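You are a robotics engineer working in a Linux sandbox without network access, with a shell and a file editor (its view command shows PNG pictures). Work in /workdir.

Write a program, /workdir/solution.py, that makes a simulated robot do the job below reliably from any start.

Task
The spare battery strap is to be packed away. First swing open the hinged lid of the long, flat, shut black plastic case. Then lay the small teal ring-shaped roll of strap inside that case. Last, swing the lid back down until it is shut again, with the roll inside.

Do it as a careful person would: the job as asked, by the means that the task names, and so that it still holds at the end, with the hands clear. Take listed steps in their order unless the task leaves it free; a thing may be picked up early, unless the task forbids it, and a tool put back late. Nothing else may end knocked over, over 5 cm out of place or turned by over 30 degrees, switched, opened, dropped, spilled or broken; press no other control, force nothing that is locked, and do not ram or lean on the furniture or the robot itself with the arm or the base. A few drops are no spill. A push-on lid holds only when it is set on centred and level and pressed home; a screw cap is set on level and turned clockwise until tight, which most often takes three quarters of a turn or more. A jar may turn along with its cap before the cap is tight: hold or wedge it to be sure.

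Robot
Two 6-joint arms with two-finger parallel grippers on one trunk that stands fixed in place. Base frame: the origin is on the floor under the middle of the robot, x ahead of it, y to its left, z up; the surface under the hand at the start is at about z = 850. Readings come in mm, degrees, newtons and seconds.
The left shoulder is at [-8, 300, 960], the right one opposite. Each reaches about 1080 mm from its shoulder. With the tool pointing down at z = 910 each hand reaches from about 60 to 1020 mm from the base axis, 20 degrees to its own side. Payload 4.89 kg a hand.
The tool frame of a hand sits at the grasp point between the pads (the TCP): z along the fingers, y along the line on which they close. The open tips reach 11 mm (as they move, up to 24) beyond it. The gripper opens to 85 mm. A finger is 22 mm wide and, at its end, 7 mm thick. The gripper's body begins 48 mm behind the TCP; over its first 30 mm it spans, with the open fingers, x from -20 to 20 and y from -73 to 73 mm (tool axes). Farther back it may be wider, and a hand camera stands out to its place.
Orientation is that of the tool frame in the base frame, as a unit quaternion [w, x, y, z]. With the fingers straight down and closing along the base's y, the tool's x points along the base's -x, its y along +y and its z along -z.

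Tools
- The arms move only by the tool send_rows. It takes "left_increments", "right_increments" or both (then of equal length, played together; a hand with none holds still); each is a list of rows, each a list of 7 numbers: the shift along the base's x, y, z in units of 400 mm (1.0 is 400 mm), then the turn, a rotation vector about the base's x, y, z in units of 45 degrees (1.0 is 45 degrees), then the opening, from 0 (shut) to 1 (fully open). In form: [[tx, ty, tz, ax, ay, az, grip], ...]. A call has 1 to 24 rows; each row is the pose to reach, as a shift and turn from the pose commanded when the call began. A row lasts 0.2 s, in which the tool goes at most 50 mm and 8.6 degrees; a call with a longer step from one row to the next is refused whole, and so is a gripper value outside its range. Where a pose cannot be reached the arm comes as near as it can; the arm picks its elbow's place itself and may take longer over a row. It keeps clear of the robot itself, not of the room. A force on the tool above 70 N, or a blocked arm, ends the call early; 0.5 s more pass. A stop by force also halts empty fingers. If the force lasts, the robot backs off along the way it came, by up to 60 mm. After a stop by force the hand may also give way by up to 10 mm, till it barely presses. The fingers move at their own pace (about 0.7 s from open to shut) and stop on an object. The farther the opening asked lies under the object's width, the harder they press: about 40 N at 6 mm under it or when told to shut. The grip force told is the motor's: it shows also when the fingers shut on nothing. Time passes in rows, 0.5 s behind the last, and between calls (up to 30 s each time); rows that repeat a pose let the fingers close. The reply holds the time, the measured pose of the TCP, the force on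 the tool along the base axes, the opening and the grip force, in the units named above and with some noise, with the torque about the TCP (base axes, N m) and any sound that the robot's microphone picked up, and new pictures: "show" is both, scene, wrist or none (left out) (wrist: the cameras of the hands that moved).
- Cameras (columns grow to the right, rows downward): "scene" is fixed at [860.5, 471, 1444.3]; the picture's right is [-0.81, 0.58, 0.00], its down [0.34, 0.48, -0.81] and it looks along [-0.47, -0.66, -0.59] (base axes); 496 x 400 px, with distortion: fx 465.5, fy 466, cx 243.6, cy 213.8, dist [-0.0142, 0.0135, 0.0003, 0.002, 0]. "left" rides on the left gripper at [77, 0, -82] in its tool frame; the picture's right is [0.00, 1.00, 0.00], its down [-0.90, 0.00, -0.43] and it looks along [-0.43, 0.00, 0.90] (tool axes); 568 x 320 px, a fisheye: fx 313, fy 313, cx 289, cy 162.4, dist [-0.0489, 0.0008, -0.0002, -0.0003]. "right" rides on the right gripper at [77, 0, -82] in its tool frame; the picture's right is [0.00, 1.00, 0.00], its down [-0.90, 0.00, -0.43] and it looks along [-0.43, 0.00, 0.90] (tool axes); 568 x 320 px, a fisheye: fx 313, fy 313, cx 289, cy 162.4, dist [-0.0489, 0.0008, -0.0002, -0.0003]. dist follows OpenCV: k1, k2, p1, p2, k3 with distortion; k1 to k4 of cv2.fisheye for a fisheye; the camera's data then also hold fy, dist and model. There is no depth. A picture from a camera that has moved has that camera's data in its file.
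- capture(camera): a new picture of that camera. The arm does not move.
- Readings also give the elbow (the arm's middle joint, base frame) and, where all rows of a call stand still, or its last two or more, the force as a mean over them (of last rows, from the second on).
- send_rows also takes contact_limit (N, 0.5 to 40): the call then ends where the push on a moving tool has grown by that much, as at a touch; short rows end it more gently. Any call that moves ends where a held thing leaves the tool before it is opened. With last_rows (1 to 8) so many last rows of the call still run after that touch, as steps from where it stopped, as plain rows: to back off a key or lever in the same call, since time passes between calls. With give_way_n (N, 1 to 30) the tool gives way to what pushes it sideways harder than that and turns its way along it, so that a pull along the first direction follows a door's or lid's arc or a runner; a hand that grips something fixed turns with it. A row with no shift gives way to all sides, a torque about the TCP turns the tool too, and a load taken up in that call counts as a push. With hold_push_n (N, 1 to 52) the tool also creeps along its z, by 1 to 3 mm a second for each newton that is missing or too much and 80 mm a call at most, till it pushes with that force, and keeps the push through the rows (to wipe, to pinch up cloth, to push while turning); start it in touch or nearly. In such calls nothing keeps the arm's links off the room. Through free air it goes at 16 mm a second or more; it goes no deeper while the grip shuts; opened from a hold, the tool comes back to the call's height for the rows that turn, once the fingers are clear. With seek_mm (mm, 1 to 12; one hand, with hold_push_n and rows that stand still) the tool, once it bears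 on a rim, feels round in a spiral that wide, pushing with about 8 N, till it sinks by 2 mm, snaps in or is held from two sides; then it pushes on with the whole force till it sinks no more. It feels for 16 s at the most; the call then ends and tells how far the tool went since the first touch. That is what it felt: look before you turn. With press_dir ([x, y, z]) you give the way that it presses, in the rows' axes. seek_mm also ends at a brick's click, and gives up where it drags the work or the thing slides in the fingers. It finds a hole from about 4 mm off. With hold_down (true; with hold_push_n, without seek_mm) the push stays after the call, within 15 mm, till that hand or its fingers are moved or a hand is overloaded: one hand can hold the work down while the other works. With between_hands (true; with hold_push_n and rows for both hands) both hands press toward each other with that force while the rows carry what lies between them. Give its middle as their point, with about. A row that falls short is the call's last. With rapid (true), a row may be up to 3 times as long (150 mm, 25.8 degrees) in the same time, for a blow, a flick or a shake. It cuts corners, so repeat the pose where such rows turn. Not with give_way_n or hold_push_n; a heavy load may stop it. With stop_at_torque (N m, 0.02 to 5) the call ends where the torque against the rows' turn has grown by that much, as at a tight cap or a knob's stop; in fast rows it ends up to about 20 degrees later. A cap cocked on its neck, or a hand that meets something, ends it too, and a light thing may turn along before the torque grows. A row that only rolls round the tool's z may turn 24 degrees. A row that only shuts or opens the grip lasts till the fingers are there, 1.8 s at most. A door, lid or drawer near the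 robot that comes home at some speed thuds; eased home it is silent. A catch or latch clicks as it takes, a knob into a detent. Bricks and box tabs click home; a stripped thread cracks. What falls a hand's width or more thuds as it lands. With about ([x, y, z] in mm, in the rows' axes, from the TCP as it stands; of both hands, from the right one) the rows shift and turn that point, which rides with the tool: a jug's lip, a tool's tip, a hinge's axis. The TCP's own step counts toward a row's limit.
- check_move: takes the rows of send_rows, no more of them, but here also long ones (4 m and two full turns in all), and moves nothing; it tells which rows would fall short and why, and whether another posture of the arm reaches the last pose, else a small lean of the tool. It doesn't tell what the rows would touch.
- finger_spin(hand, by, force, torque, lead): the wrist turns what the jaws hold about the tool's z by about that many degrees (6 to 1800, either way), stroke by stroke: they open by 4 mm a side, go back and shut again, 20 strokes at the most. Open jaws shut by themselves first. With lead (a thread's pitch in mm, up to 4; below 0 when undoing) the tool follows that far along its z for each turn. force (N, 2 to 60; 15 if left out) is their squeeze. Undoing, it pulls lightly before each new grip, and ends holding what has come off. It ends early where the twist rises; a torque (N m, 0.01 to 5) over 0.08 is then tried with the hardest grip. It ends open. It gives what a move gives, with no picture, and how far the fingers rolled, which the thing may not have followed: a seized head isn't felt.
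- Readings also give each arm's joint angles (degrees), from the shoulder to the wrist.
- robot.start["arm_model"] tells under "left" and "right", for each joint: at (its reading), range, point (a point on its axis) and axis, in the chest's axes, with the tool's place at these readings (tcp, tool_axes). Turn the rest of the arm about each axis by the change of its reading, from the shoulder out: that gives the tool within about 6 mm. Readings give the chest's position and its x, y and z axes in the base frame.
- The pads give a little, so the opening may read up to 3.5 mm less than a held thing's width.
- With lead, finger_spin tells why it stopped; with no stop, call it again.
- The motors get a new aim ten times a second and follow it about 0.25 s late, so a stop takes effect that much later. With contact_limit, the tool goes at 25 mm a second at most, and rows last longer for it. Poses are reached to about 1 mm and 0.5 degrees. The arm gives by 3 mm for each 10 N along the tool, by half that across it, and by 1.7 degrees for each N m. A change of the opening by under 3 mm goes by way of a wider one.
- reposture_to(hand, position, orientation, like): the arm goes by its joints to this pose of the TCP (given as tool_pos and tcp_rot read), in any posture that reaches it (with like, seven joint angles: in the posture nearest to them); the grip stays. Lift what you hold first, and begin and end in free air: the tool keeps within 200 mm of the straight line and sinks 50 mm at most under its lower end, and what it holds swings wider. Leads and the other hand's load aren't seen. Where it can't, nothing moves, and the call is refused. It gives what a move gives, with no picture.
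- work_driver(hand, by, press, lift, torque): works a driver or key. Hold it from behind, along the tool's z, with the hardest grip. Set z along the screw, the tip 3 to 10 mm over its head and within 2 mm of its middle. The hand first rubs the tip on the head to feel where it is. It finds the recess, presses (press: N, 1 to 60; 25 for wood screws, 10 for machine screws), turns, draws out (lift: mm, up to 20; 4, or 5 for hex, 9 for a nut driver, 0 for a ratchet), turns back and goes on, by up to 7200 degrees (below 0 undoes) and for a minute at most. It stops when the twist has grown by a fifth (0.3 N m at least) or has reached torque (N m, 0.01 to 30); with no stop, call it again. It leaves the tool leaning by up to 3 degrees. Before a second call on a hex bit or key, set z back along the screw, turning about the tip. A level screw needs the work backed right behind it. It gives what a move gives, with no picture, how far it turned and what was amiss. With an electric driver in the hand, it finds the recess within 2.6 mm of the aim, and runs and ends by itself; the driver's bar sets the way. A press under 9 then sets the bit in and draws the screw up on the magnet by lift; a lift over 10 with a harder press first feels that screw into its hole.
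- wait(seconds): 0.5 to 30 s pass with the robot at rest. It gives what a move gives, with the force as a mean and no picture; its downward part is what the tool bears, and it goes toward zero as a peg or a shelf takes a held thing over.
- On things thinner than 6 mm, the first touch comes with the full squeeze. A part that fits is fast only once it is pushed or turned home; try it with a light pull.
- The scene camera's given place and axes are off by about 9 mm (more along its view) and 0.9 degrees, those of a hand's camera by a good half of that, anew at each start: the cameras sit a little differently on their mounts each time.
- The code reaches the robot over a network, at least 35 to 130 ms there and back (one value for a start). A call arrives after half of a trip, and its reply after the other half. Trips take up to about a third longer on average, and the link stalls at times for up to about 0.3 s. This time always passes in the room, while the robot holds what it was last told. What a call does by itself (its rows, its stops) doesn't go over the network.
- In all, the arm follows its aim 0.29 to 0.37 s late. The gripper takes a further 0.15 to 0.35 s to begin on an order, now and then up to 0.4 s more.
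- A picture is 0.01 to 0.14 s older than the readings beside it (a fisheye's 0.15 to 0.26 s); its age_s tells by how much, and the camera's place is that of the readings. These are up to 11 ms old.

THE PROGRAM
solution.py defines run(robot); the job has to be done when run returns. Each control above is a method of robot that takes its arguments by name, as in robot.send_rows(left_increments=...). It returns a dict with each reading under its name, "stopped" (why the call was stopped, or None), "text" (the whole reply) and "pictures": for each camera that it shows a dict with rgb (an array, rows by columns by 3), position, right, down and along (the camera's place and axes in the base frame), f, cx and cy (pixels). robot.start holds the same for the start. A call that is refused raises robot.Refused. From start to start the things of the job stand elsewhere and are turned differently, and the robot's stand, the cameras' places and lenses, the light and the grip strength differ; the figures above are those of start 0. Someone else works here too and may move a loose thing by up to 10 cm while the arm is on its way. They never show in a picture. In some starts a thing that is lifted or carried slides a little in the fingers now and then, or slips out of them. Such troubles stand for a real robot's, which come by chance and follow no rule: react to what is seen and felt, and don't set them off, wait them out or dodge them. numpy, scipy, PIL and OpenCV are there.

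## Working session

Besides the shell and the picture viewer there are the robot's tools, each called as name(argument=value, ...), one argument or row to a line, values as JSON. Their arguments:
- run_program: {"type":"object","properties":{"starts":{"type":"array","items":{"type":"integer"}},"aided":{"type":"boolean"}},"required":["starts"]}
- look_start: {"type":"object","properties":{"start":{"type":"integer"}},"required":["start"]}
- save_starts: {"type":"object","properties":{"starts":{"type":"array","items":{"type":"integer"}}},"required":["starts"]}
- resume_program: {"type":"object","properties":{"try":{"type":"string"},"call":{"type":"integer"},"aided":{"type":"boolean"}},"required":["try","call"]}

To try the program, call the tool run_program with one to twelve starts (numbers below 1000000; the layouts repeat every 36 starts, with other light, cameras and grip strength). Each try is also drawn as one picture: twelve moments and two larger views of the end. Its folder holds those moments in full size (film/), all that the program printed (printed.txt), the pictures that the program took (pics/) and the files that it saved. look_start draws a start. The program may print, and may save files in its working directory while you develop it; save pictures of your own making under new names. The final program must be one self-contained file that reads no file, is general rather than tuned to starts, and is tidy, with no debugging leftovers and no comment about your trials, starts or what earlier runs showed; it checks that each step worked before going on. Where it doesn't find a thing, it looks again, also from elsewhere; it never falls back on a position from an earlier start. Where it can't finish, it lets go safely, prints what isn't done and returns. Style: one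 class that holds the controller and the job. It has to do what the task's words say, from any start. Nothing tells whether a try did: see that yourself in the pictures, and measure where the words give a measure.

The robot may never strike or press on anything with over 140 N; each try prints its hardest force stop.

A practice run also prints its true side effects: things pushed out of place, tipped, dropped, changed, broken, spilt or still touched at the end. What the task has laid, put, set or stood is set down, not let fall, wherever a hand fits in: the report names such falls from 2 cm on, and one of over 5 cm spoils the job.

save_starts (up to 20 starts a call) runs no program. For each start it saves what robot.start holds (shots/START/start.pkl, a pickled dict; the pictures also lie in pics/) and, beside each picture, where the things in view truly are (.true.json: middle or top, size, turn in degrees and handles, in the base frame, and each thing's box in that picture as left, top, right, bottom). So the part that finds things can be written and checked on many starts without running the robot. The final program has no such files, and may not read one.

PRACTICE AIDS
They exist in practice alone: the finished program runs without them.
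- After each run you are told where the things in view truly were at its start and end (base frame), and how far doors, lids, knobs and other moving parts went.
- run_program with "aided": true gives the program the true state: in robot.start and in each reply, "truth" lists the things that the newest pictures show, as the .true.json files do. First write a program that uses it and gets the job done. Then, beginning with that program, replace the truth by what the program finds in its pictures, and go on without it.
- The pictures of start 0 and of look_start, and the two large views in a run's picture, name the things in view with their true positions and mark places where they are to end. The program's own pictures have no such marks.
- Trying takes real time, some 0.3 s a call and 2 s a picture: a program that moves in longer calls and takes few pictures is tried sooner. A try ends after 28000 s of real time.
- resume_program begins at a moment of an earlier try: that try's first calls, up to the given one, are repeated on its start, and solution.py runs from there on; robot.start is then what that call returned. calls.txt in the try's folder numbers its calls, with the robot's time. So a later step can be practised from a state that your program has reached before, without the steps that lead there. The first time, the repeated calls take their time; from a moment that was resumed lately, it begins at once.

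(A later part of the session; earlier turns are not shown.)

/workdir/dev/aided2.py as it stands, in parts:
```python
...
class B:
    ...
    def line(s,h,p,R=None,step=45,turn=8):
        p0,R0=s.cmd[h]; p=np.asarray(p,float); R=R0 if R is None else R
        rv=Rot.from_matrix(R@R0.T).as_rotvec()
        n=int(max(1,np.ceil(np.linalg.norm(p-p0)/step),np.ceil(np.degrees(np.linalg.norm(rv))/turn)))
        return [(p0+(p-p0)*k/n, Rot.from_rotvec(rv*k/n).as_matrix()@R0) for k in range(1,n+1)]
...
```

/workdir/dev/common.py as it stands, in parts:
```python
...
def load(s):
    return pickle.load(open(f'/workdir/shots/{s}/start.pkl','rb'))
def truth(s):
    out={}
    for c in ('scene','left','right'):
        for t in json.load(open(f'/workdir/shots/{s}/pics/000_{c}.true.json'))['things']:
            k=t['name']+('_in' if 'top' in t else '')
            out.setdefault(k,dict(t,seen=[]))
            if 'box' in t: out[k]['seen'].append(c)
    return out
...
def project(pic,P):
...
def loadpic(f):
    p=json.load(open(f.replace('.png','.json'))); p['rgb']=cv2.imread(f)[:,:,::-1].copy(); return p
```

View /workdir/dev/v.png

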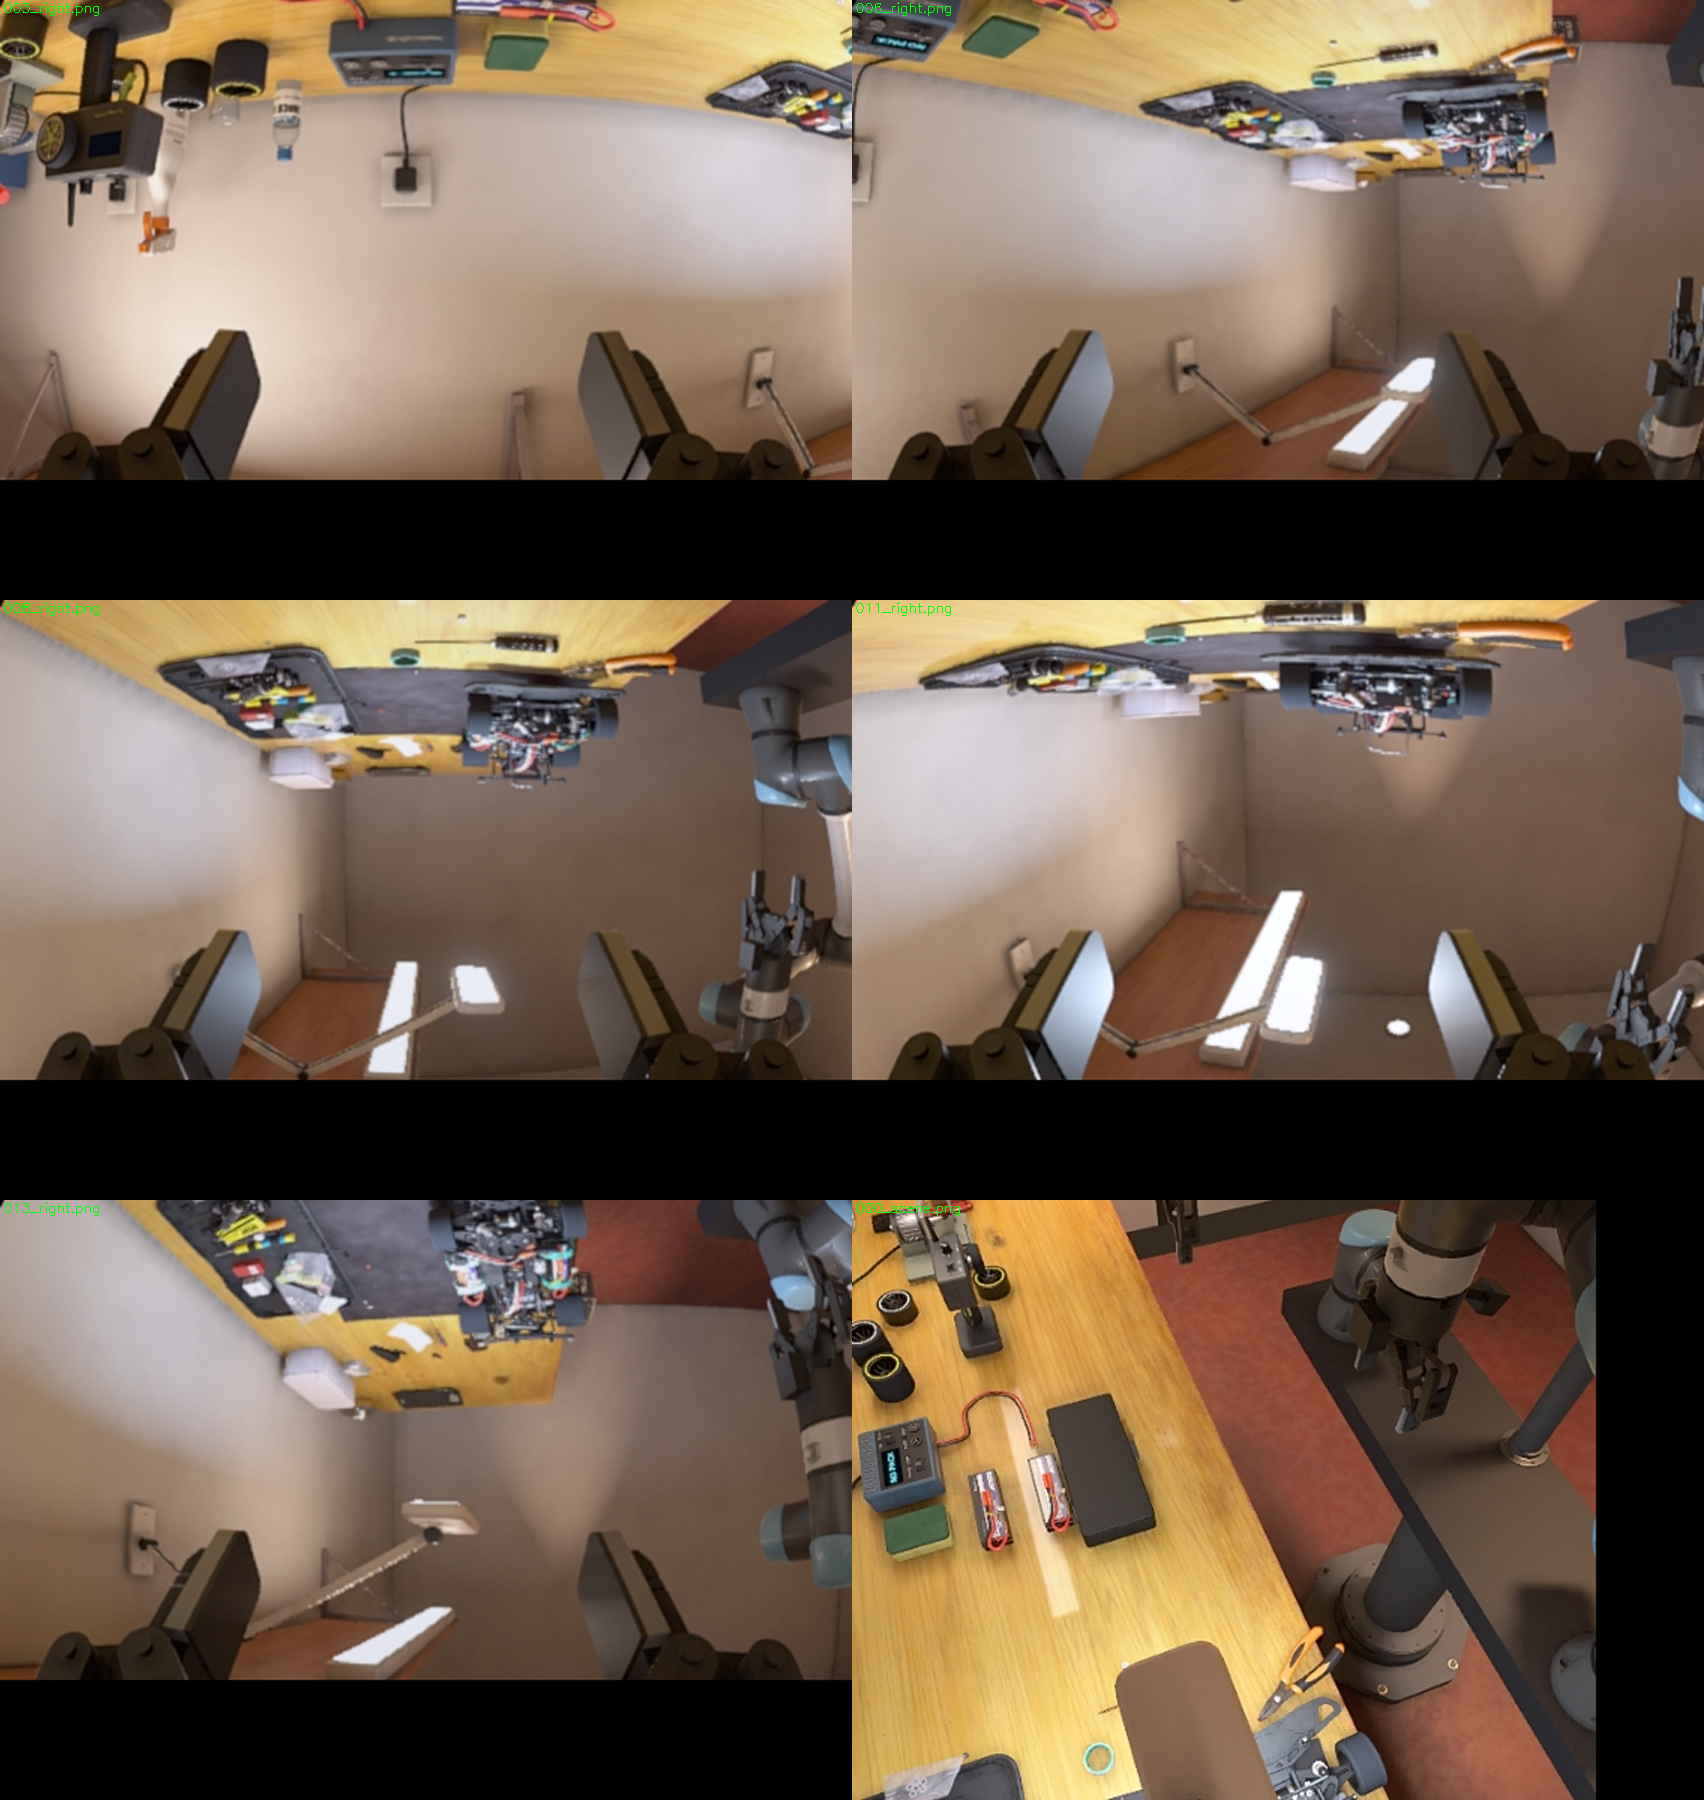

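```bash
cd /workdir; cat >> dev/common.py <<'E'
def ray(pic,uv):
    K=np.array([[pic['f'],0,pic['cx']],[0,pic['fy'],pic['cy']],[0,0,1.]]); uv=np.array(uv,float).reshape(-1,1,2); D=np.array(pic['dist'],float)
    n=(cv2.fisheye.undistortPoints(uv,K,D) if pic['model']=='fisheye' else cv2.undistortPoints(uv,K,D)).reshape(-1,2)
    d=np.c_[n,np.ones(len(n))]@np.array([pic['right'],pic['down'],pic['along']]); return d/np.linalg.norm(d,axis=1)[:,None]
def tri(obs):
    A=np.zeros((3,3));b=np.zeros(3);L=[]
    for pic,uv in obs:
        d=ray(pic,uv)[0];M=np.eye(3)-np.outer(d,d);A+=M;b+=M@pic['position'];L.append((M,pic['position']))
    p=np.linalg.solve(A,b);return np.round(p),[round(np.linalg.norm(M@(p-o)),1) for M,o in L]
E
cd dev; python3 -c "
from common import *
P={k:loadpic(f'/workdir/runs/008_start26/pics/{k:03d}_right.png') for k in (3,6,8,11,13)}; S=loadpic('/workdir/runs/008_start26/pics/000_scene.png')
for a,b in zip([(308.7,268.7),(332,267.3),(303.3,245.3),(321.3,244.7)],[(282,288),(305.3,288),(294,238.7),(312.7,239.3)]): print('panel',tri([(P[8],a),(P[11],b)]))
print('end',tri([(P[13],(296,216)),(S,(205.3,298.7)),(P[11],(292,293))]))
print('cornerA',tri([(P[13],(273,214.7)),(P[11],(273,290)),(P[8],(304,272))]),'B',tri([(P[13],(319,217)),(P[11],(309,291)),(P[8],(336,271))]))
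print('elbow',tri([(P[6],(276.7,293.3)),(P[8],(201.3,314.7)),(P[11],(186,300.7))]))
print('mount',tri([(P[6],(223.3,246)),(P[3],(508.7,255.3)),(P[13],(95.3,228.7))]))
print('joint',tri([(P[13],(288,223)),(P[8],(316,258))]))
print('strip',tri([(P[6],(332,306.7)),(P[11],(246.7,303.3)),(P[13],(238,312))]))
for s in range(36):
    t=truth(s); c=np.array(t['battery case lid']['pivot'])-[59,0,0]; r=np.array(t['hook and loop roll']['centre']); d=load(s)
    print(s,c[:2],r[:2],(r-c)[:2],'dL',round(np.hypot(*(r[:2]-[60,420]))),'dR',round(np.hypot(*(r[:2]-[60,-420]))),'lefthand rel',np.round(np.array(d['left_tool_pos'])-c*[1,1,0]))
"
```

```text
panel (array([ 709.,  350., 1336.]), [np.float64(6.2), np.float64(6.2)])
panel (array([ 660.,  351., 1333.]), [np.float64(3.1), np.float64(3.1)])
panel (array([ 715.,  554., 1336.]), [np.float64(2.2), np.float64(2.2)])
panel (array([ 666.,  552., 1333.]), [np.float64(0.5), np.float64(0.5)])
end (array([ 682.,  340., 1350.]), [np.float64(6.4), np.float64(7.1), np.float64(5.9)])
cornerA (array([ 722.,  355., 1348.]), [np.float64(4.3), np.float64(4.5), np.float64(5.5)]) B (array([ 648.,  369., 1352.]), [np.float64(6.0), np.float64(5.0), np.float64(5.1)])
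elbow (array([ 996.,  436., 1515.]), [np.float64(2.2), np.float64(2.5), np.float64(1.1)])
mount (array([1217.,  445., 1396.]), [np.float64(1.8), np.float64(7.3), np.float64(5.6)])
joint (array([ 700.,  456., 1350.]), [np.float64(13.3), np.float64(13.3)])
strip (array([ 846.,  533., 1571.]), [np.float64(4.1), np.float64(4.8), np.float64(3.2)])
0 [ 619. -175.] [708.  82.] [ 89. 257.] dL 731 dR 820 lefthand rel [-241.  261. 1236.]
1 [ 669. -175.] [687.  47.] [ 18. 222.] dL 730 dR 782 lefthand rel [-126.  312. 1159.]
2 [ 669. -175.] [917.   2.] [248. 177.] dL 954 dR 955 lefthand rel [-134.  342. 1142.]
3 [ 569. -175.] [894.  52.] [325. 227.] dL 912 dR 958 lefthand rel [ -32.  334. 1160.]
4 [ 569. -225.] [809. -10.] [240. 215.] dL 864 dR 854 lefthand rel [-104.  317. 1147.]
5 [ 619. -175.] [879. 108.] [260. 283.] dL 876 dR 974 lefthand rel [-236.  238. 1235.]
6 [ 569. -225.] [627. -49.] [ 58. 176.] dL 736 dR 678 lefthand rel [ -95.  238. 1171.]
7 [ 669. -175.] [993. 153.] [324. 328.] dL 970 dR 1095 lefthand rel [-124.  307. 1151.]
8 [ 619. -125.] [713. 137.] [ 94. 262.] dL 712 dR 858 lefthand rel [-164.  258. 1216.]
9 [ 569. -175.] [816.  -9.] [247. 166.] dL 869 dR 860 lefthand rel [-102.  259. 1201.]
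10 [ 669. -125.] [771. 172.] [102. 297.] dL 753 dR 925 lefthand rel [-138.  302. 1178.]
11 [ 619. -175.] [566. 131.] [-53. 306.] dL 583 dR 748 lefthand rel [-155.  271. 1184.]
12 [ 619. -125.] [798. 143.] [179. 268.] dL 788 dR 928 lefthand rel [ -46.  363. 1164.]
13 [ 569. -175.] [698. -12.] [129. 163.] dL 770 dR 757 lefthand rel [-107.  284. 1172.]
14 [ 669. -125.] [804. 218.] [135. 343.] dL 771 dR 980 lefthand rel [-213.  256. 1202.]
15 [ 619. -175.] [592. 110.] [-27. 285.] dL 616 dR 751 lefthand rel [-165.  313. 1200.]
16 [ 569. -225.] [538.  23.] [-31. 248.] dL 621 dR 652 lefthand rel [-184.  276. 1198.]
17 [ 569. -125.] [626. 105.] [ 57. 230.] dL 648 dR 772 lefthand rel [ -42.  316. 1204.]
18 [ 619. -225.] [771.   0.] [152. 225.] dL 826 dR 826 lefthand rel [-239.  305. 1232.]
19 [ 569. -225.] [557. 221.] [-12. 446.] dL 535 dR 811 lefthand rel [ -98.  282. 1149.]
20 [ 669. -175.] [921. -14.] [252. 161.] dL 964 dR 952 lefthand rel [-285.  230. 1219.]
21 [ 619. -175.] [710. 118.] [ 91. 293.] dL 717 dR 844 lefthand rel [ -82.  336. 1165.]
22 [ 569. -225.] [922.  56.] [353. 281.] dL 936 dR 985 lefthand rel [-100.  293. 1131.]
23 [ 569. -175.] [709. 128.] [140. 303.] dL 712 dR 849 lefthand rel [-108.  285. 1188.]
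24 [ 669. -125.] [949. 173.] [280. 298.] dL 923 dR 1069 lefthand rel [-155.  350. 1132.]
25 [ 619. -175.] [949. 143.] [330. 318.] dL 931 dR 1052 lefthand rel [ -90.  362. 1186.]
26 [ 669. -175.] [790. 276.] [121. 451.] dL 744 dR 1009 lefthand rel [-295.  280. 1236.]
27 [ 619. -125.] [755. 142.] [136. 267.] dL 749 dR 894 lefthand rel [-163.  256. 1182.]
28 [ 569. -175.] [833.  33.] [264. 208.] dL 864 dR 896 lefthand rel [-185.  232. 1206.]
29 [ 569. -175.] [604.  70.] [ 35. 245.] dL 647 dR 732 lefthand rel [ -22.  295. 1142.]
30 [ 669. -225.] [704.   0.] [ 35. 225.] dL 769 dR 769 lefthand rel [-196.  265. 1170.]
31 [ 569. -225.] [745. 102.] [176. 327.] dL 755 dR 861 lefthand rel [-183.  261. 1207.]
32 [ 619. -175.] [919.  21.] [300. 196.] dL 947 dR 966 lefthand rel [-151.  250. 1162.]
33 [ 669. -175.] [906. 103.] [237. 278.] dL 903 dR 995 lefthand rel [-291.  260. 1221.]
34 [ 669. -175.] [650. 156.] [-19. 331.] dL 646 dR 825 lefthand rel [-214.  309. 1188.]
35 [ 619. -225.] [598.  13.] [-21. 238.] dL 675 dR 691 lefthand rel [-234.  273. 1220.]
```

```bash
cd /workdir/dev; cat >> common.py <<'E'
from scipy.spatial.transform import Rotation as Rot
def snaps(run):
    out={}
    for f in sorted(glob.glob(f'/workdir/runs/{run}/snap_*.pkl')):
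        _,n,c,tag=f.split('/')[-1][:-4].split('_',3); r=pickle.load(open(f,'rb')); p=dict(r['pictures'][c]); p['cam']=c
        p['truth']={t['name']+('_in' if 'top' in t else ''):t for t in r.get('truth',[])}
        out[c[0]+'_'+tag]=p
    return out
RUNS=['005_start10']+[f'007_start{s}' for s in (5,6,7,8,19,26)]
def edges(lo,hi,n=12):
    lo,hi=np.array(lo,float),np.array(hi,float);E=[]
    for a in range(3):
        for i in (0,1):
            for j in (0,1):
                p=np.zeros((n,3));p[:,a]=np.linspace(lo[a],hi[a],n);p[:,(a+1)%3]=(lo,hi)[i][(a+1)%3];p[:,(a+2)%3]=(lo,hi)[j][(a+2)%3];E.append(p)
    return E
E
python3 -c "
from common import *
for s in range(0,36,6):
    d=load(s)
    for h in ('left','right'):
        p=d['pictures'][h]; w,x,y,z=d[h+'_tcp_rot']; R=Rot.from_quat([x,y,z,w]).as_matrix()
        print(s,h,np.round(R.T@(p['position']-d[h+'_tool_pos']),1),np.round(R.T@p['along'],4),np.round(R.T@p['right'],4),p['cx'],p['cy'],p['dist'])
o=[]
for run,tag in (('007_start5','r_park'),('007_start8','l_roll60'),('007_start7','l_roll60'),('007_start6','r_v5')):
    p=snaps(run)[tag]; A=np.array([p['right'],p['down'],p['along']]); M=np.array([[0,1,0],[-.9026,0,-.4305],[-.4305,0,.9026]]); R=A.T@M; t=p['position']-R@[77,0,-82]
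    im=cv2.resize((255*(p['rgb']/255.)**0.7).astype(np.uint8),None,fx=3,fy=3,interpolation=cv2.INTER_CUBIC)
    for lo,hi in (([-11,42.6,-26.5],[11,49.6,11]),([-11,-49.6,-26.5],[11,-42.6,11])):
        for e in edges(lo,hi):
            cv2.polylines(im,[np.round((project(p,e@R.T+t)+.5)*3-.5).astype(np.int32)],False,(0,255,0))
    o.append(im[540:])
cv2.imwrite('v.png',np.vstack(o)[:,:,::-1])
"
```

```text
0 left [ 77.   -0.3 -82.1] [-0.4306 -0.001   0.9025] [-1.1e-03  1.0e+00  7.0e-04] 289.0 162.4 [-0.0489  0.0008 -0.0002 -0.0003]
0 right [ 76.5   0.2 -81.3] [-0.4308 -0.0011  0.9024] [-1.2e-03  1.0e+00  6.0e-04] 289.0 162.4 [-0.0489  0.0008 -0.0002 -0.0003]
6 left [ 77.2   0.2 -82.3] [-4.305e-01 -9.000e-04  9.027e-01] [5.0e-04 1.0e+00 1.1e-03] 289.0 162.4 [-0.0489  0.0008 -0.0002 -0.0003]
6 right [ 76.7  -0.5 -81.3] [-4.301e-01 -8.000e-04  9.028e-01] [7.0e-04 1.0e+00 1.2e-03] 289.0 162.4 [-0.0489  0.0008 -0.0002 -0.0003]
12 left [ 76.4  -0.4 -82.2] [-4.317e-01 -8.000e-04  9.020e-01] [8.0e-04 1.0e+00 1.3e-03] 289.0 162.4 [-0.0489  0.0008 -0.0002 -0.0003]
12 right [ 77.1   0.5 -81.3] [-4.315e-01 -4.000e-04  9.021e-01] [0.001 1.    0.001] 289.0 162.4 [-0.0489  0.0008 -0.0002 -0.0003]
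18 left [ 77.4   0.  -82.6] [-0.4303  0.0019  0.9027] [ 0.0016  1.     -0.0014] 289.0 162.4 [-0.0489  0.0008 -0.0002 -0.0003]
18 right [ 76.3  -0.2 -81.5] [-0.4311  0.0019  0.9023] [ 4.0e-04  1.0e+00 -1.9e-03] 289.0 162.4 [-0.0489  0.0008 -0.0002 -0.0003]
24 left [ 76.9  -0.6 -82.5] [-4.296e-01 -6.000e-04  9.030e-01] [1.e-04 1.e+00 7.e-04] 289.0 162.4 [-0.0489  0.0008 -0.0002 -0.0003]
24 right [ 76.8   0.4 -81.5] [-4.295e-01 -3.000e-04  9.031e-01] [2.e-04 1.e+00 4.e-04] 289.0 162.4 [-0.0489  0.0008 -0.0002 -0.0003]
30 left [ 77.6   0.4 -82.8] [-0.4297  0.0011  0.903 ] [ 2.0e-04  1.0e+00 -1.2e-03] 289.0 162.4 [-0.0489  0.0008 -0.0002 -0.0003]
30 right [ 76.7  -0.5 -81.4] [-4.306e-01  8.000e-04  9.026e-01] [ 5.e-04  1.e+00 -7.e-04] 289.0 162.4 [-0.0489  0.0008 -0.0002 -0.0003]
```

View /workdir/dev/v.png

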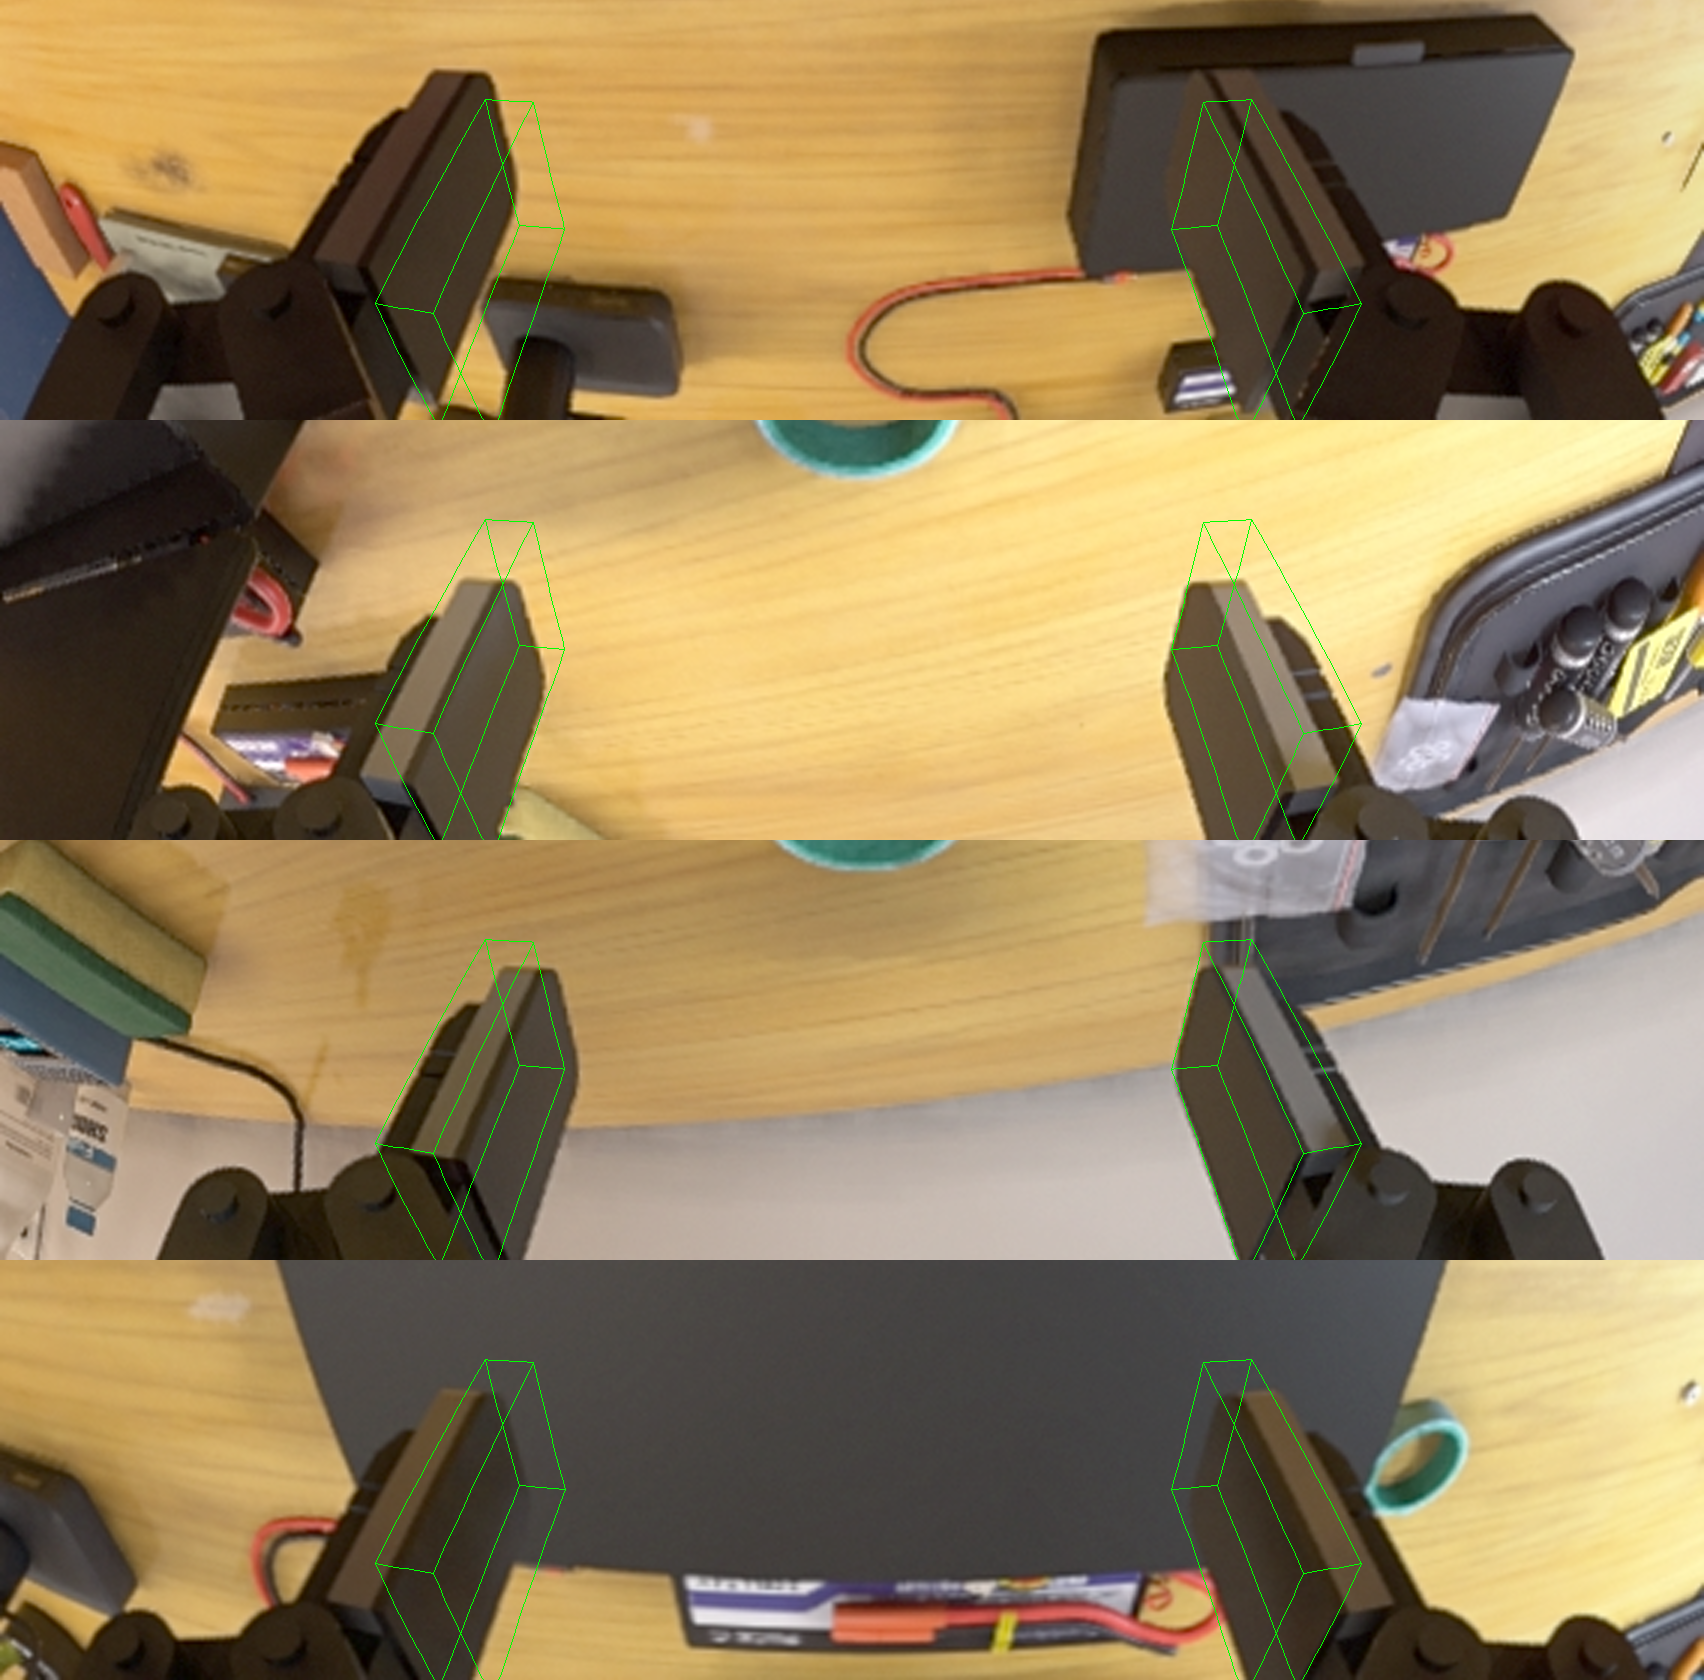

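```bash
cd /workdir/dev; cat > vis.py <<'E'
from common import *
from scipy.optimize import least_squares
from scipy.ndimage import map_coordinates
M=np.array([[0,1,0],[-.9026,0,-.4305],[-.4305,0,.9026]])
def rz(a): return Rot.from_euler('z',a,degrees=True).as_matrix()
def ry(a): return Rot.from_euler('y',a,degrees=True).as_matrix()
HINGE=np.array([59.,0,37])
BODY=np.array([[-59,-135,0],[59,135,34.]]); LID=np.array([[-118,-135,-2.5],[0,135,3.5]]); TAB=np.array([[-128.5,-20,-2.5],[-118,20,2.5]])
def mkview(p,cam=None,width=85.2):
    v=dict(p); v['cam']=cam or p['cam']; v['axes']=np.array([p['right'],p['down'],p['along']],float); v['width']=width
    R=v['axes'].T@M; v['tool']=(p['position']-R@[77,0,-82],R)
    g=p['rgb'].astype(np.float32); v['light']=np.sqrt(cv2.GaussianBlur((g[...,0]+g[...,1])/2,(0,0),0.6)+10)
    return v
def proj(v,P,m):
    A=Rot.from_rotvec(m[3:],degrees=True).as_matrix()@v['axes']
    return project(dict(v,position=v['position']+m[:3]@v['axes'],right=A[0],down=A[1],along=A[2]),P)
def eye(v,m): return v['position']+m[:3]@v['axes']
def boxes(c):
    o=np.array(c[:3]);R=rz(c[3]); h=o+R@HINGE; L=R@ry(c[4])
    return [(o,R,BODY),(h,L,LID),(h,L,TAB)]
def pads(v):
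    w=v['width']/2
    return [(*v['tool'],np.array([[-11,w,-26],[11,w+7,11.]])),(*v['tool'],np.array([[-11,-w-7,-26],[11,-w,11.]]))]
def fingers(v,g=6):
    w=v['width']/2
    B=[[[-11-g,w-g,-30],[11+g,w+14+g,11+g]],[[-20,w-g,-70],[20,w+36,-24+g]]]
    return [(*v['tool'],np.sort(np.array(b)*[1,s,1],axis=0)) for b in B for s in (1,-1)]
def hits(e,P,bs):
    out=np.zeros(len(P),bool)
    for o,R,b in bs:
        a=(e-o)@R; d=(P-e)@R+1e-9; t=(b[:,None]-a)/d
        out|=np.maximum(t.min(0).max(1),0)<t.max(0).min(1)
    return out
def rim(b,step,trim):
    P=[];T=[];N=[]
    for a in range(3):
        s=np.arange(b[0,a]+trim,b[1,a]-trim+.01,step)
        for i in (0,1):
            for j in (0,1):
                p=np.zeros((len(s),3));p[:,a]=s;p[:,a-2]=b[i,a-2];p[:,a-1]=b[j,a-1];P.append(p);T.append(np.tile(np.eye(3)[a],(len(s),1)))
    return np.vstack(P),np.vstack(T)
def trace(v,m,box,allb,occ,reach,step=6,trim=9):
    o,R,b=box; L,T=rim(b,step,trim); P=o+L@R.T; e=eye(v,m)
    n=np.cross(T@R.T,P-e); n/=np.linalg.norm(n,axis=1)[:,None]; n*=np.sign(((P-o-R@b.mean(0))*n).sum(1))[:,None]
    uv=proj(v,P,m); d=proj(v,P+T@R.T,m)-uv; d=d[:,::-1]*[1,-1]; d*=np.sign((d*(proj(v,P+n,m)-uv)).sum(1))[:,None]/np.linalg.norm(d,axis=1)[:,None]
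    H,W=v['light'].shape
    ok=~hits(e,P+0.3*n,allb)&~hits(e,P+2*n,allb)&~hits(e,P+n,occ)&(uv>3).all(1)&(uv<[W-4,H-4]).all(1)
    L,uv,d=L[ok],uv[ok],d[ok]
    s=np.arange(-reach-2.5,reach+2.51,.25); q=uv[:,None]+s[:,None]*d[:,None]
    I=map_coordinates(v['light'],[q[...,1],q[...,0]],order=1,mode='nearest')
    g=(I[:,13:-7]-I[:,7:-13]+0.5*(I[:,16:-4]-I[:,4:-16]))*(I[:,:-20]<11.5)*(1-0.3*(s[10:-10]/reach)**2)
    k=g.argmax(1) if len(g) else np.zeros(0,int); good=g[np.arange(len(g)),k]>2.0
    return L[good],(uv+s[10:-10][k][:,None]*d)[good],d[good],len(L)
def fit(views,case,mounts,sig_case,free=(),usepads=False,reaches=(16,8,3,2),verbose=False,sm=(3,3,3,.35,.35,.35)):
    x0=np.concatenate([case,[0]]+[np.zeros(6) for h in free]); sig=np.concatenate([sig_case,[1.0]]+[sm for h in free]); x=np.concatenate([case,[0]]+[mounts[h] for h in free])
    def unpack(x): return x[:5],dict(mounts,**{h:x[6+6*i:12+6*i] for i,h in enumerate(free)})
    for reach in reaches:
        c,ms=unpack(x); obs=[]; tot=0
        for v in views:
            bs=boxes(c); m=ms[v['cam']]
            for i in range(3):
                L,uv,d,n=trace(v,m,bs[i],bs,fingers(v) if v['cam']!='scene' else [],reach); obs.append((v,i,L,uv,d)); tot+=n
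            if usepads and reach<=usepads and v['cam'] in free:
                for i,pb in enumerate(pads(v)):
                    L,uv,d,n=trace(v,m,pb,[pb],[],reach*2,3,3.4); k=np.abs(L[:,1])<v['width']/2+5
                    obs.append((v,3+i,L[k],uv[k],d[k]))
        def res(x):
            c,ms=unpack(x); bs=boxes(c); r=[]
            for v,i,L,uv,d in obs:
                o,R,_=(bs+pads(v))[i]; r.append(((proj(v,o+L@R.T,ms[v['cam']])-uv)*d).sum(1)-x[5])
            return np.concatenate(r)
        for it in range(3):
            r=res(x); J=np.stack([(res(x+1e-3*e)-r)/1e-3 for e in np.eye(len(x))],1)
            w=1/(1+(r/(reach/4))**2)
            x=x-np.linalg.solve(J.T@(w[:,None]*J)+np.diag(sig**-2.),J.T@(w*r)+(x-x0)/sig**2)
    r=res(x); c,ms=unpack(x)
    return c,ms,dict(bias=x[5],inl=(np.abs(r)<1).sum()/tot,med=np.median(np.abs(r)),obs=obs,r=r)
E
cat > t1.py <<'E'
from vis import *
import time
np.set_printoptions(precision=2,suppress=True,linewidth=200)
Z={h:np.zeros(6) for h in ('left','right','scene')}
def tcp_err(m):  # apparent shift of the fingertip point in tool axes
    q=M@(np.array([0,0,17.])-[77,0,-82]); return M.T@(Rot.from_rotvec(m[3:],degrees=True).as_matrix()@(q-m[:3])-q)
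for run in RUNS:
    S=snaps(run); st=load(int(run.split('start')[1])); V={k:mkview(p) for k,p in S.items()}
    V['r_0']=mkview(st['pictures']['right'],'right'); V['l_0']=mkview(st['pictures']['left'],'left')
    c0=np.array([*S['r_v1']['truth']['battery case_in']['top'][:2],850,0,0])
    print(run)
    for name,vs,pd,sz in (('multi',['r_v1','r_v2','r_v3','r_v4','r_v5','r_v6'],0,10),('multi+pad',['r_v1','r_v2','r_v3','r_v4','r_v5','r_v6'],8,10),('123',['r_v1','r_v2','r_v3'],0,10),('0,1,6',['r_0','r_v1','r_v6'],0,10),('2,3,6',['r_v2','r_v3','r_v6'],0,10),('0,1 pad',['r_0','r_v1'],16,10)):
        t=time.time(); c,ms,i=fit([V[k] for k in vs],c0+[3,-3,0,1,0],Z,[30,30,sz,10,.01],['right'],pd)
        print(f'  {name:10s}',c-c0,ms['right'],'tcp',tcp_err(ms['right']),f"b {i['bias']:.2f} inl {i['inl']:.2f} med {i['med']:.2f} {time.time()-t:.1f}s")
E
python3 t1.py
```

```text
005_start10
  multi      [ 2.33 -0.77 -0.7   0.58  0.  ] [ 0.49  8.3   1.05  0.31 -0.21  0.22] tcp [ 8.5  -1.01  2.99] b -0.57 inl 0.47 med 0.38 0.2s
  multi+pad  [ 2.38 -1.06 -3.24  0.65  0.  ] [-1.76  3.79  1.57  0.91 -0.55  0.23] tcp [5.67 0.5  1.37] b -0.90 inl 0.53 med 0.24 0.2s
  123        [ 2.1  -0.54 -3.6  -0.08 -0.  ] [ 1.27  6.35  2.62  0.47 -0.14 -0.04] tcp [ 7.68 -1.54  0.94] b -0.67 inl 0.46 med 0.21 0.1s
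  0,1,6      [ 0.15 -2.44 -3.61  0.06  0.  ] [-0.03  4.99  2.77  0.29 -0.04  0.15] tcp [ 6.19 -0.11  0.  ] b -0.23 inl 0.74 med 0.13 0.1s
  2,3,6      [ 2.16 -0.87 -2.67 -0.02  0.  ] [ 0.7   5.64  2.56  0.61 -0.14  0.13] tcp [ 7.26 -1.04  0.87] b -0.51 inl 0.50 med 0.19 0.1s
  0,1 pad    [ 0.57 -0.97 -4.81  0.02 -0.  ] [ 1.2   6.39  5.29  0.11 -0.1   0.11] tcp [ 8.23 -1.44 -1.9 ] b -0.10 inl 0.99 med 0.12 0.1s
007_start5
  multi      [1.67 0.23 0.52 0.01 0.  ] [ 3.57  7.62  1.47  0.21 -0.29  0.02] tcp [ 7.89 -4.19  2.19] b -0.43 inl 0.59 med 0.29 0.2s
  multi+pad  [ 1.17  0.12  0.01  0.06 -0.  ] [ 2.8   7.13  4.1   0.18 -0.39  0.02] tcp [ 8.52 -3.63 -0.44] b 0.29 inl 0.79 med 0.27 0.2s
  123        [ 2.24  0.33 -1.67 -0.07  0.  ] [ 3.73  5.51  2.48  0.44 -0.31 -0.02] tcp [ 6.81 -4.37  0.65] b -0.59 inl 0.52 med 0.22 0.1s
  0,1,6      [-0.22 -3.14 -1.09 -0.11  0.  ] [ 0.03  5.19  3.05  0.24 -0.31 -0.03] tcp [ 6.4  -0.66 -0.23] b -0.00 inl 0.66 med 0.21 0.1s
  2,3,6      [ 4.13 -1.51 -4.16 -0.29  0.  ] [ 1.55  2.75  4.91  0.67 -0.16 -0.13] tcp [ 5.71 -1.83 -2.42] b -0.82 inl 0.51 med 0.27 0.1s
  0,1 pad    [ 1.27  0.2  -3.02 -0.09 -0.  ] [ 2.94  6.31  6.16  0.13 -0.37 -0.06] tcp [ 8.58 -3.68 -2.71] b 0.10 inl 0.87 med 0.22 0.1s
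007_start6
  multi      [ 1.21 -0.53  0.4  -0.17  0.  ] [ 2.37 -0.09  5.66  0.43  0.   -0.  ] tcp [ 3.05 -2.37 -4.59] b -0.46 inl 0.61 med 0.24 0.2s
  multi+pad  [ 0.35 -0.79 -0.05 -0.06 -0.  ] [ 0.61 -0.56  8.68  0.4  -0.26  0.04] tcp [ 3.87 -1.14 -7.56] b 0.53 inl 0.78 med 0.23 0.2s
  123        [ 1.82 -0.68  3.83 -0.03  0.  ] [ 1.75  1.96  1.27  0.4  -0.11  0.03] tcp [ 3.01 -2.    0.21] b -0.72 inl 0.45 med 0.22 0.1s
  0,1,6      [-0.56 -1.17  0.44 -0.03  0.  ] [-0.04  0.11  6.    0.17 -0.27  0.03] tcp [ 2.96 -0.52 -5.16] b 0.01 inl 0.72 med 0.19 0.1s
  2,3,6      [ 1.37 -0.6   0.06 -0.02  0.  ] [ 1.75 -0.56  5.46  0.49 -0.13  0.06] tcp [ 2.65 -2.05 -4.53] b -0.58 inl 0.53 med 0.24 0.1s
  0,1 pad    [-0.05 -0.41 -3.05 -0.07 -0.  ] [ 0.55 -0.39  9.93  0.07 -0.3  -0.03] tcp [ 4.03 -1.13 -9.04] b 0.11 inl 0.93 med 0.17 0.1s
007_start7
  multi      [ 0.83 -0.11  0.37  0.12  0.  ] [ 6.21  0.53 -2.96  0.11 -0.34 -0.11] tcp [-0.59 -6.91  3.01] b -0.41 inl 0.70 med 0.23 0.2s
  multi+pad  [ 0.3  -0.02  0.28  0.13 -0.  ] [ 7.22  0.9  -0.29 -0.01 -0.18 -0.08] tcp [ 0.67 -7.57  0.61] b 0.47 inl 0.90 med 0.22 0.2s
  123        [ 1.46  0.04 -3.93  0.27  0.  ] [ 6.21 -0.21 -0.47  0.   -0.39  0.02] tcp [-0.37 -7.07  0.3 ] b -0.69 inl 0.61 med 0.21 0.1s
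  0,1,6      [-1.01 -7.3   0.45  0.04 -0.  ] [ 0.02  0.58 -2.26 -0.09 -0.17 -0.15] tcp [-0.61 -0.33  2.17] b 0.13 inl 0.77 med 0.14 0.1s
  2,3,6      [ 1.09  0.01 -0.73  0.18  0.  ] [ 6.17 -0.84 -1.63  0.24 -0.37 -0.1 ] tcp [-1.02 -6.93  1.4 ] b -0.34 inl 0.63 med 0.21 0.1s
  0,1 pad    [ 0.36  0.1  -2.4   0.05 -0.  ] [ 7.23  0.46  1.24 -0.05 -0.21 -0.13] tcp [ 0.86 -7.61 -1.03] b 0.19 inl 1.01 med 0.13 0.1s
007_start8
  multi      [ 0.11 -0.62  0.57  0.04  0.  ] [ 4.88 -0.48  3.22  0.39 -0.31 -0.29] tcp [ 1.6  -5.39 -2.63] b -0.28 inl 0.67 med 0.21 0.2s
  multi+pad  [-0.78 -0.65 -0.07  0.1  -0.  ] [ 3.82 -1.03  6.76  0.37 -0.49 -0.31] tcp [ 2.57 -4.65 -6.11] b 0.79 inl 0.86 med 0.23 0.2s
  123        [ 0.59 -0.56  2.07  0.29  0.  ] [ 4.56  0.55  0.46  0.38 -0.41 -0.04] tcp [ 1.37 -5.41  0.29] b -0.57 inl 0.55 med 0.21 0.1s
  0,1,6      [-0.91 -5.13  0.36  0.02  0.  ] [ 0.   -0.72  2.77  0.28 -0.37 -0.32] tcp [ 1.   -0.62 -2.45] b -0.22 inl 0.75 med 0.21 0.1s
  2,3,6      [ 0.41 -0.53  0.11  0.2   0.  ] [ 4.62 -1.12  2.73  0.48 -0.39 -0.25] tcp [ 0.97 -5.32 -2.34] b -0.52 inl 0.58 med 0.23 0.1s
  0,1 pad    [ 0.64 -0.55 -3.66 -0.07  0.  ] [ 4.   -0.76  7.94  0.25 -0.46 -0.39] tcp [ 3.13 -4.72 -7.22] b 0.01 inl 1.01 med 0.17 0.1s
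007_start19
  multi      [ 0.68 -0.16  0.65 -0.05  0.  ] [  1.03  -2.47 -10.39   0.21  -0.23   0.13] tcp [-6.31 -1.63  8.61] b -0.39 inl 0.71 med 0.17 0.2s
  multi+pad  [-0.01 -0.54  0.16  0.02 -0.  ] [-1.47 -2.82 -7.6   0.18 -0.59  0.13] tcp [-5.49  0.07  5.92] b 0.45 inl 0.89 med 0.22 0.3s
  123        [ 1.4  -0.19 -8.97 -0.19  0.  ] [ 1.54 -4.58 -3.13 -0.05 -0.15  0.  ] tcp [-5.57 -1.87  0.77] b -0.63 inl 0.55 med 0.30 0.1s
  0,1,6      [-0.26  0.06  0.03  0.01  0.  ] [ 0.01 -3.11 -9.55  0.13 -0.43  0.14] tcp [-6.67 -1.08  7.47] b -0.05 inl 0.75 med 0.20 0.1s
  2,3,6      [ 0.79 -0.11 -0.28 -0.04  0.  ] [ 1.37 -3.58 -8.81  0.3  -0.21  0.17] tcp [-6.46 -1.94  6.85] b -0.18 inl 0.60 med 0.24 0.1s
  0,1 pad    [ 2.02 -1.1  -5.22 -0.05 -0.  ] [-1.01 -2.47 -5.56 -0.03 -0.41  0.08] tcp [-4.69  0.06  3.91] b -0.50 inl 0.98 med 0.15 0.1s
007_start26
  multi      [ 0.51  0.48  0.51 -0.    0.  ] [ 4.3  -0.59  0.14  0.46 -0.15 -0.11] tcp [ 0.31 -4.57  0.22] b -0.39 inl 0.64 med 0.26 0.2s
  multi+pad  [-0.08  0.5   0.25  0.06 -0.  ] [ 3.95 -0.24  3.4   0.31 -0.22 -0.08] tcp [ 1.77 -4.36 -2.79] b 0.69 inl 0.84 med 0.21 0.3s
  123        [ 1.12  0.46 -0.91  0.13  0.  ] [ 4.08  0.05 -0.07  0.31 -0.21  0.05] tcp [ 0.57 -4.54  0.49] b -0.71 inl 0.55 med 0.29 0.1s
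  0,1,6      [-1.33 -4.38  1.46 -0.    0.  ] [ 0.01  1.05  0.1   0.02 -0.05 -0.06] tcp [ 1.03 -0.1   0.39] b 0.12 inl 0.76 med 0.14 0.1s
  2,3,6      [ 1.02  0.53 -0.32  0.18  0.  ] [ 3.97 -1.16  1.07  0.46 -0.24 -0.04] tcp [ 0.21 -4.46 -0.86] b -0.36 inl 0.55 med 0.23 0.1s
  0,1 pad    [-0.51  0.42 -2.56  0.02 -0.  ] [ 3.93  0.08  4.43  0.04 -0.19 -0.  ] tcp [ 2.05 -4.32 -3.92] b 0.19 inl 1.07 med 0.13 0.1s
```

```bash
cd /workdir/dev; cat > t2.py <<'E'
from vis import *
import sys
Z={h:np.zeros(6) for h in ('left','right','scene')}
run=sys.argv[1]
S=snaps(run); V={k:mkview(p) for k,p in S.items()}
c0=np.array([*S['r_v1']['truth']['battery case_in']['top'][:2],850,0,0])
vs=['r_v1','r_v2','r_v3','r_v4','r_v5','r_v6']
c,ms,i=fit([V[k] for k in vs],c0,Z,[30,30,10,10,.01],['right'],0)
o=[];k=0
ims={id(V[t]):cv2.resize(V[t]['rgb'],None,fx=1.6,fy=1.6,interpolation=cv2.INTER_CUBIC) for t in vs}
for v,b,L,uv,d in i['obs']:
    r=i['r'][k:k+len(L)];k+=len(L)
    for u,n,e in zip(uv,d,r):
        a=(u+.5)*1.6-.5; cv2.line(ims[id(v)],tuple(np.round(a).astype(int).tolist()),tuple(np.round(a+n*e*15).astype(int).tolist()),(255,0,0)); cv2.circle(ims[id(v)],tuple(np.round(a).astype(int).tolist()),1,(0,255,0))
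o=list(ims.values())
cv2.imwrite('v.png',np.vstack([np.hstack(o[j:j+2]) for j in (0,2,4)])[:,:,::-1])
E
python3 t2.py 005_start10
```

```text
(no output)
```

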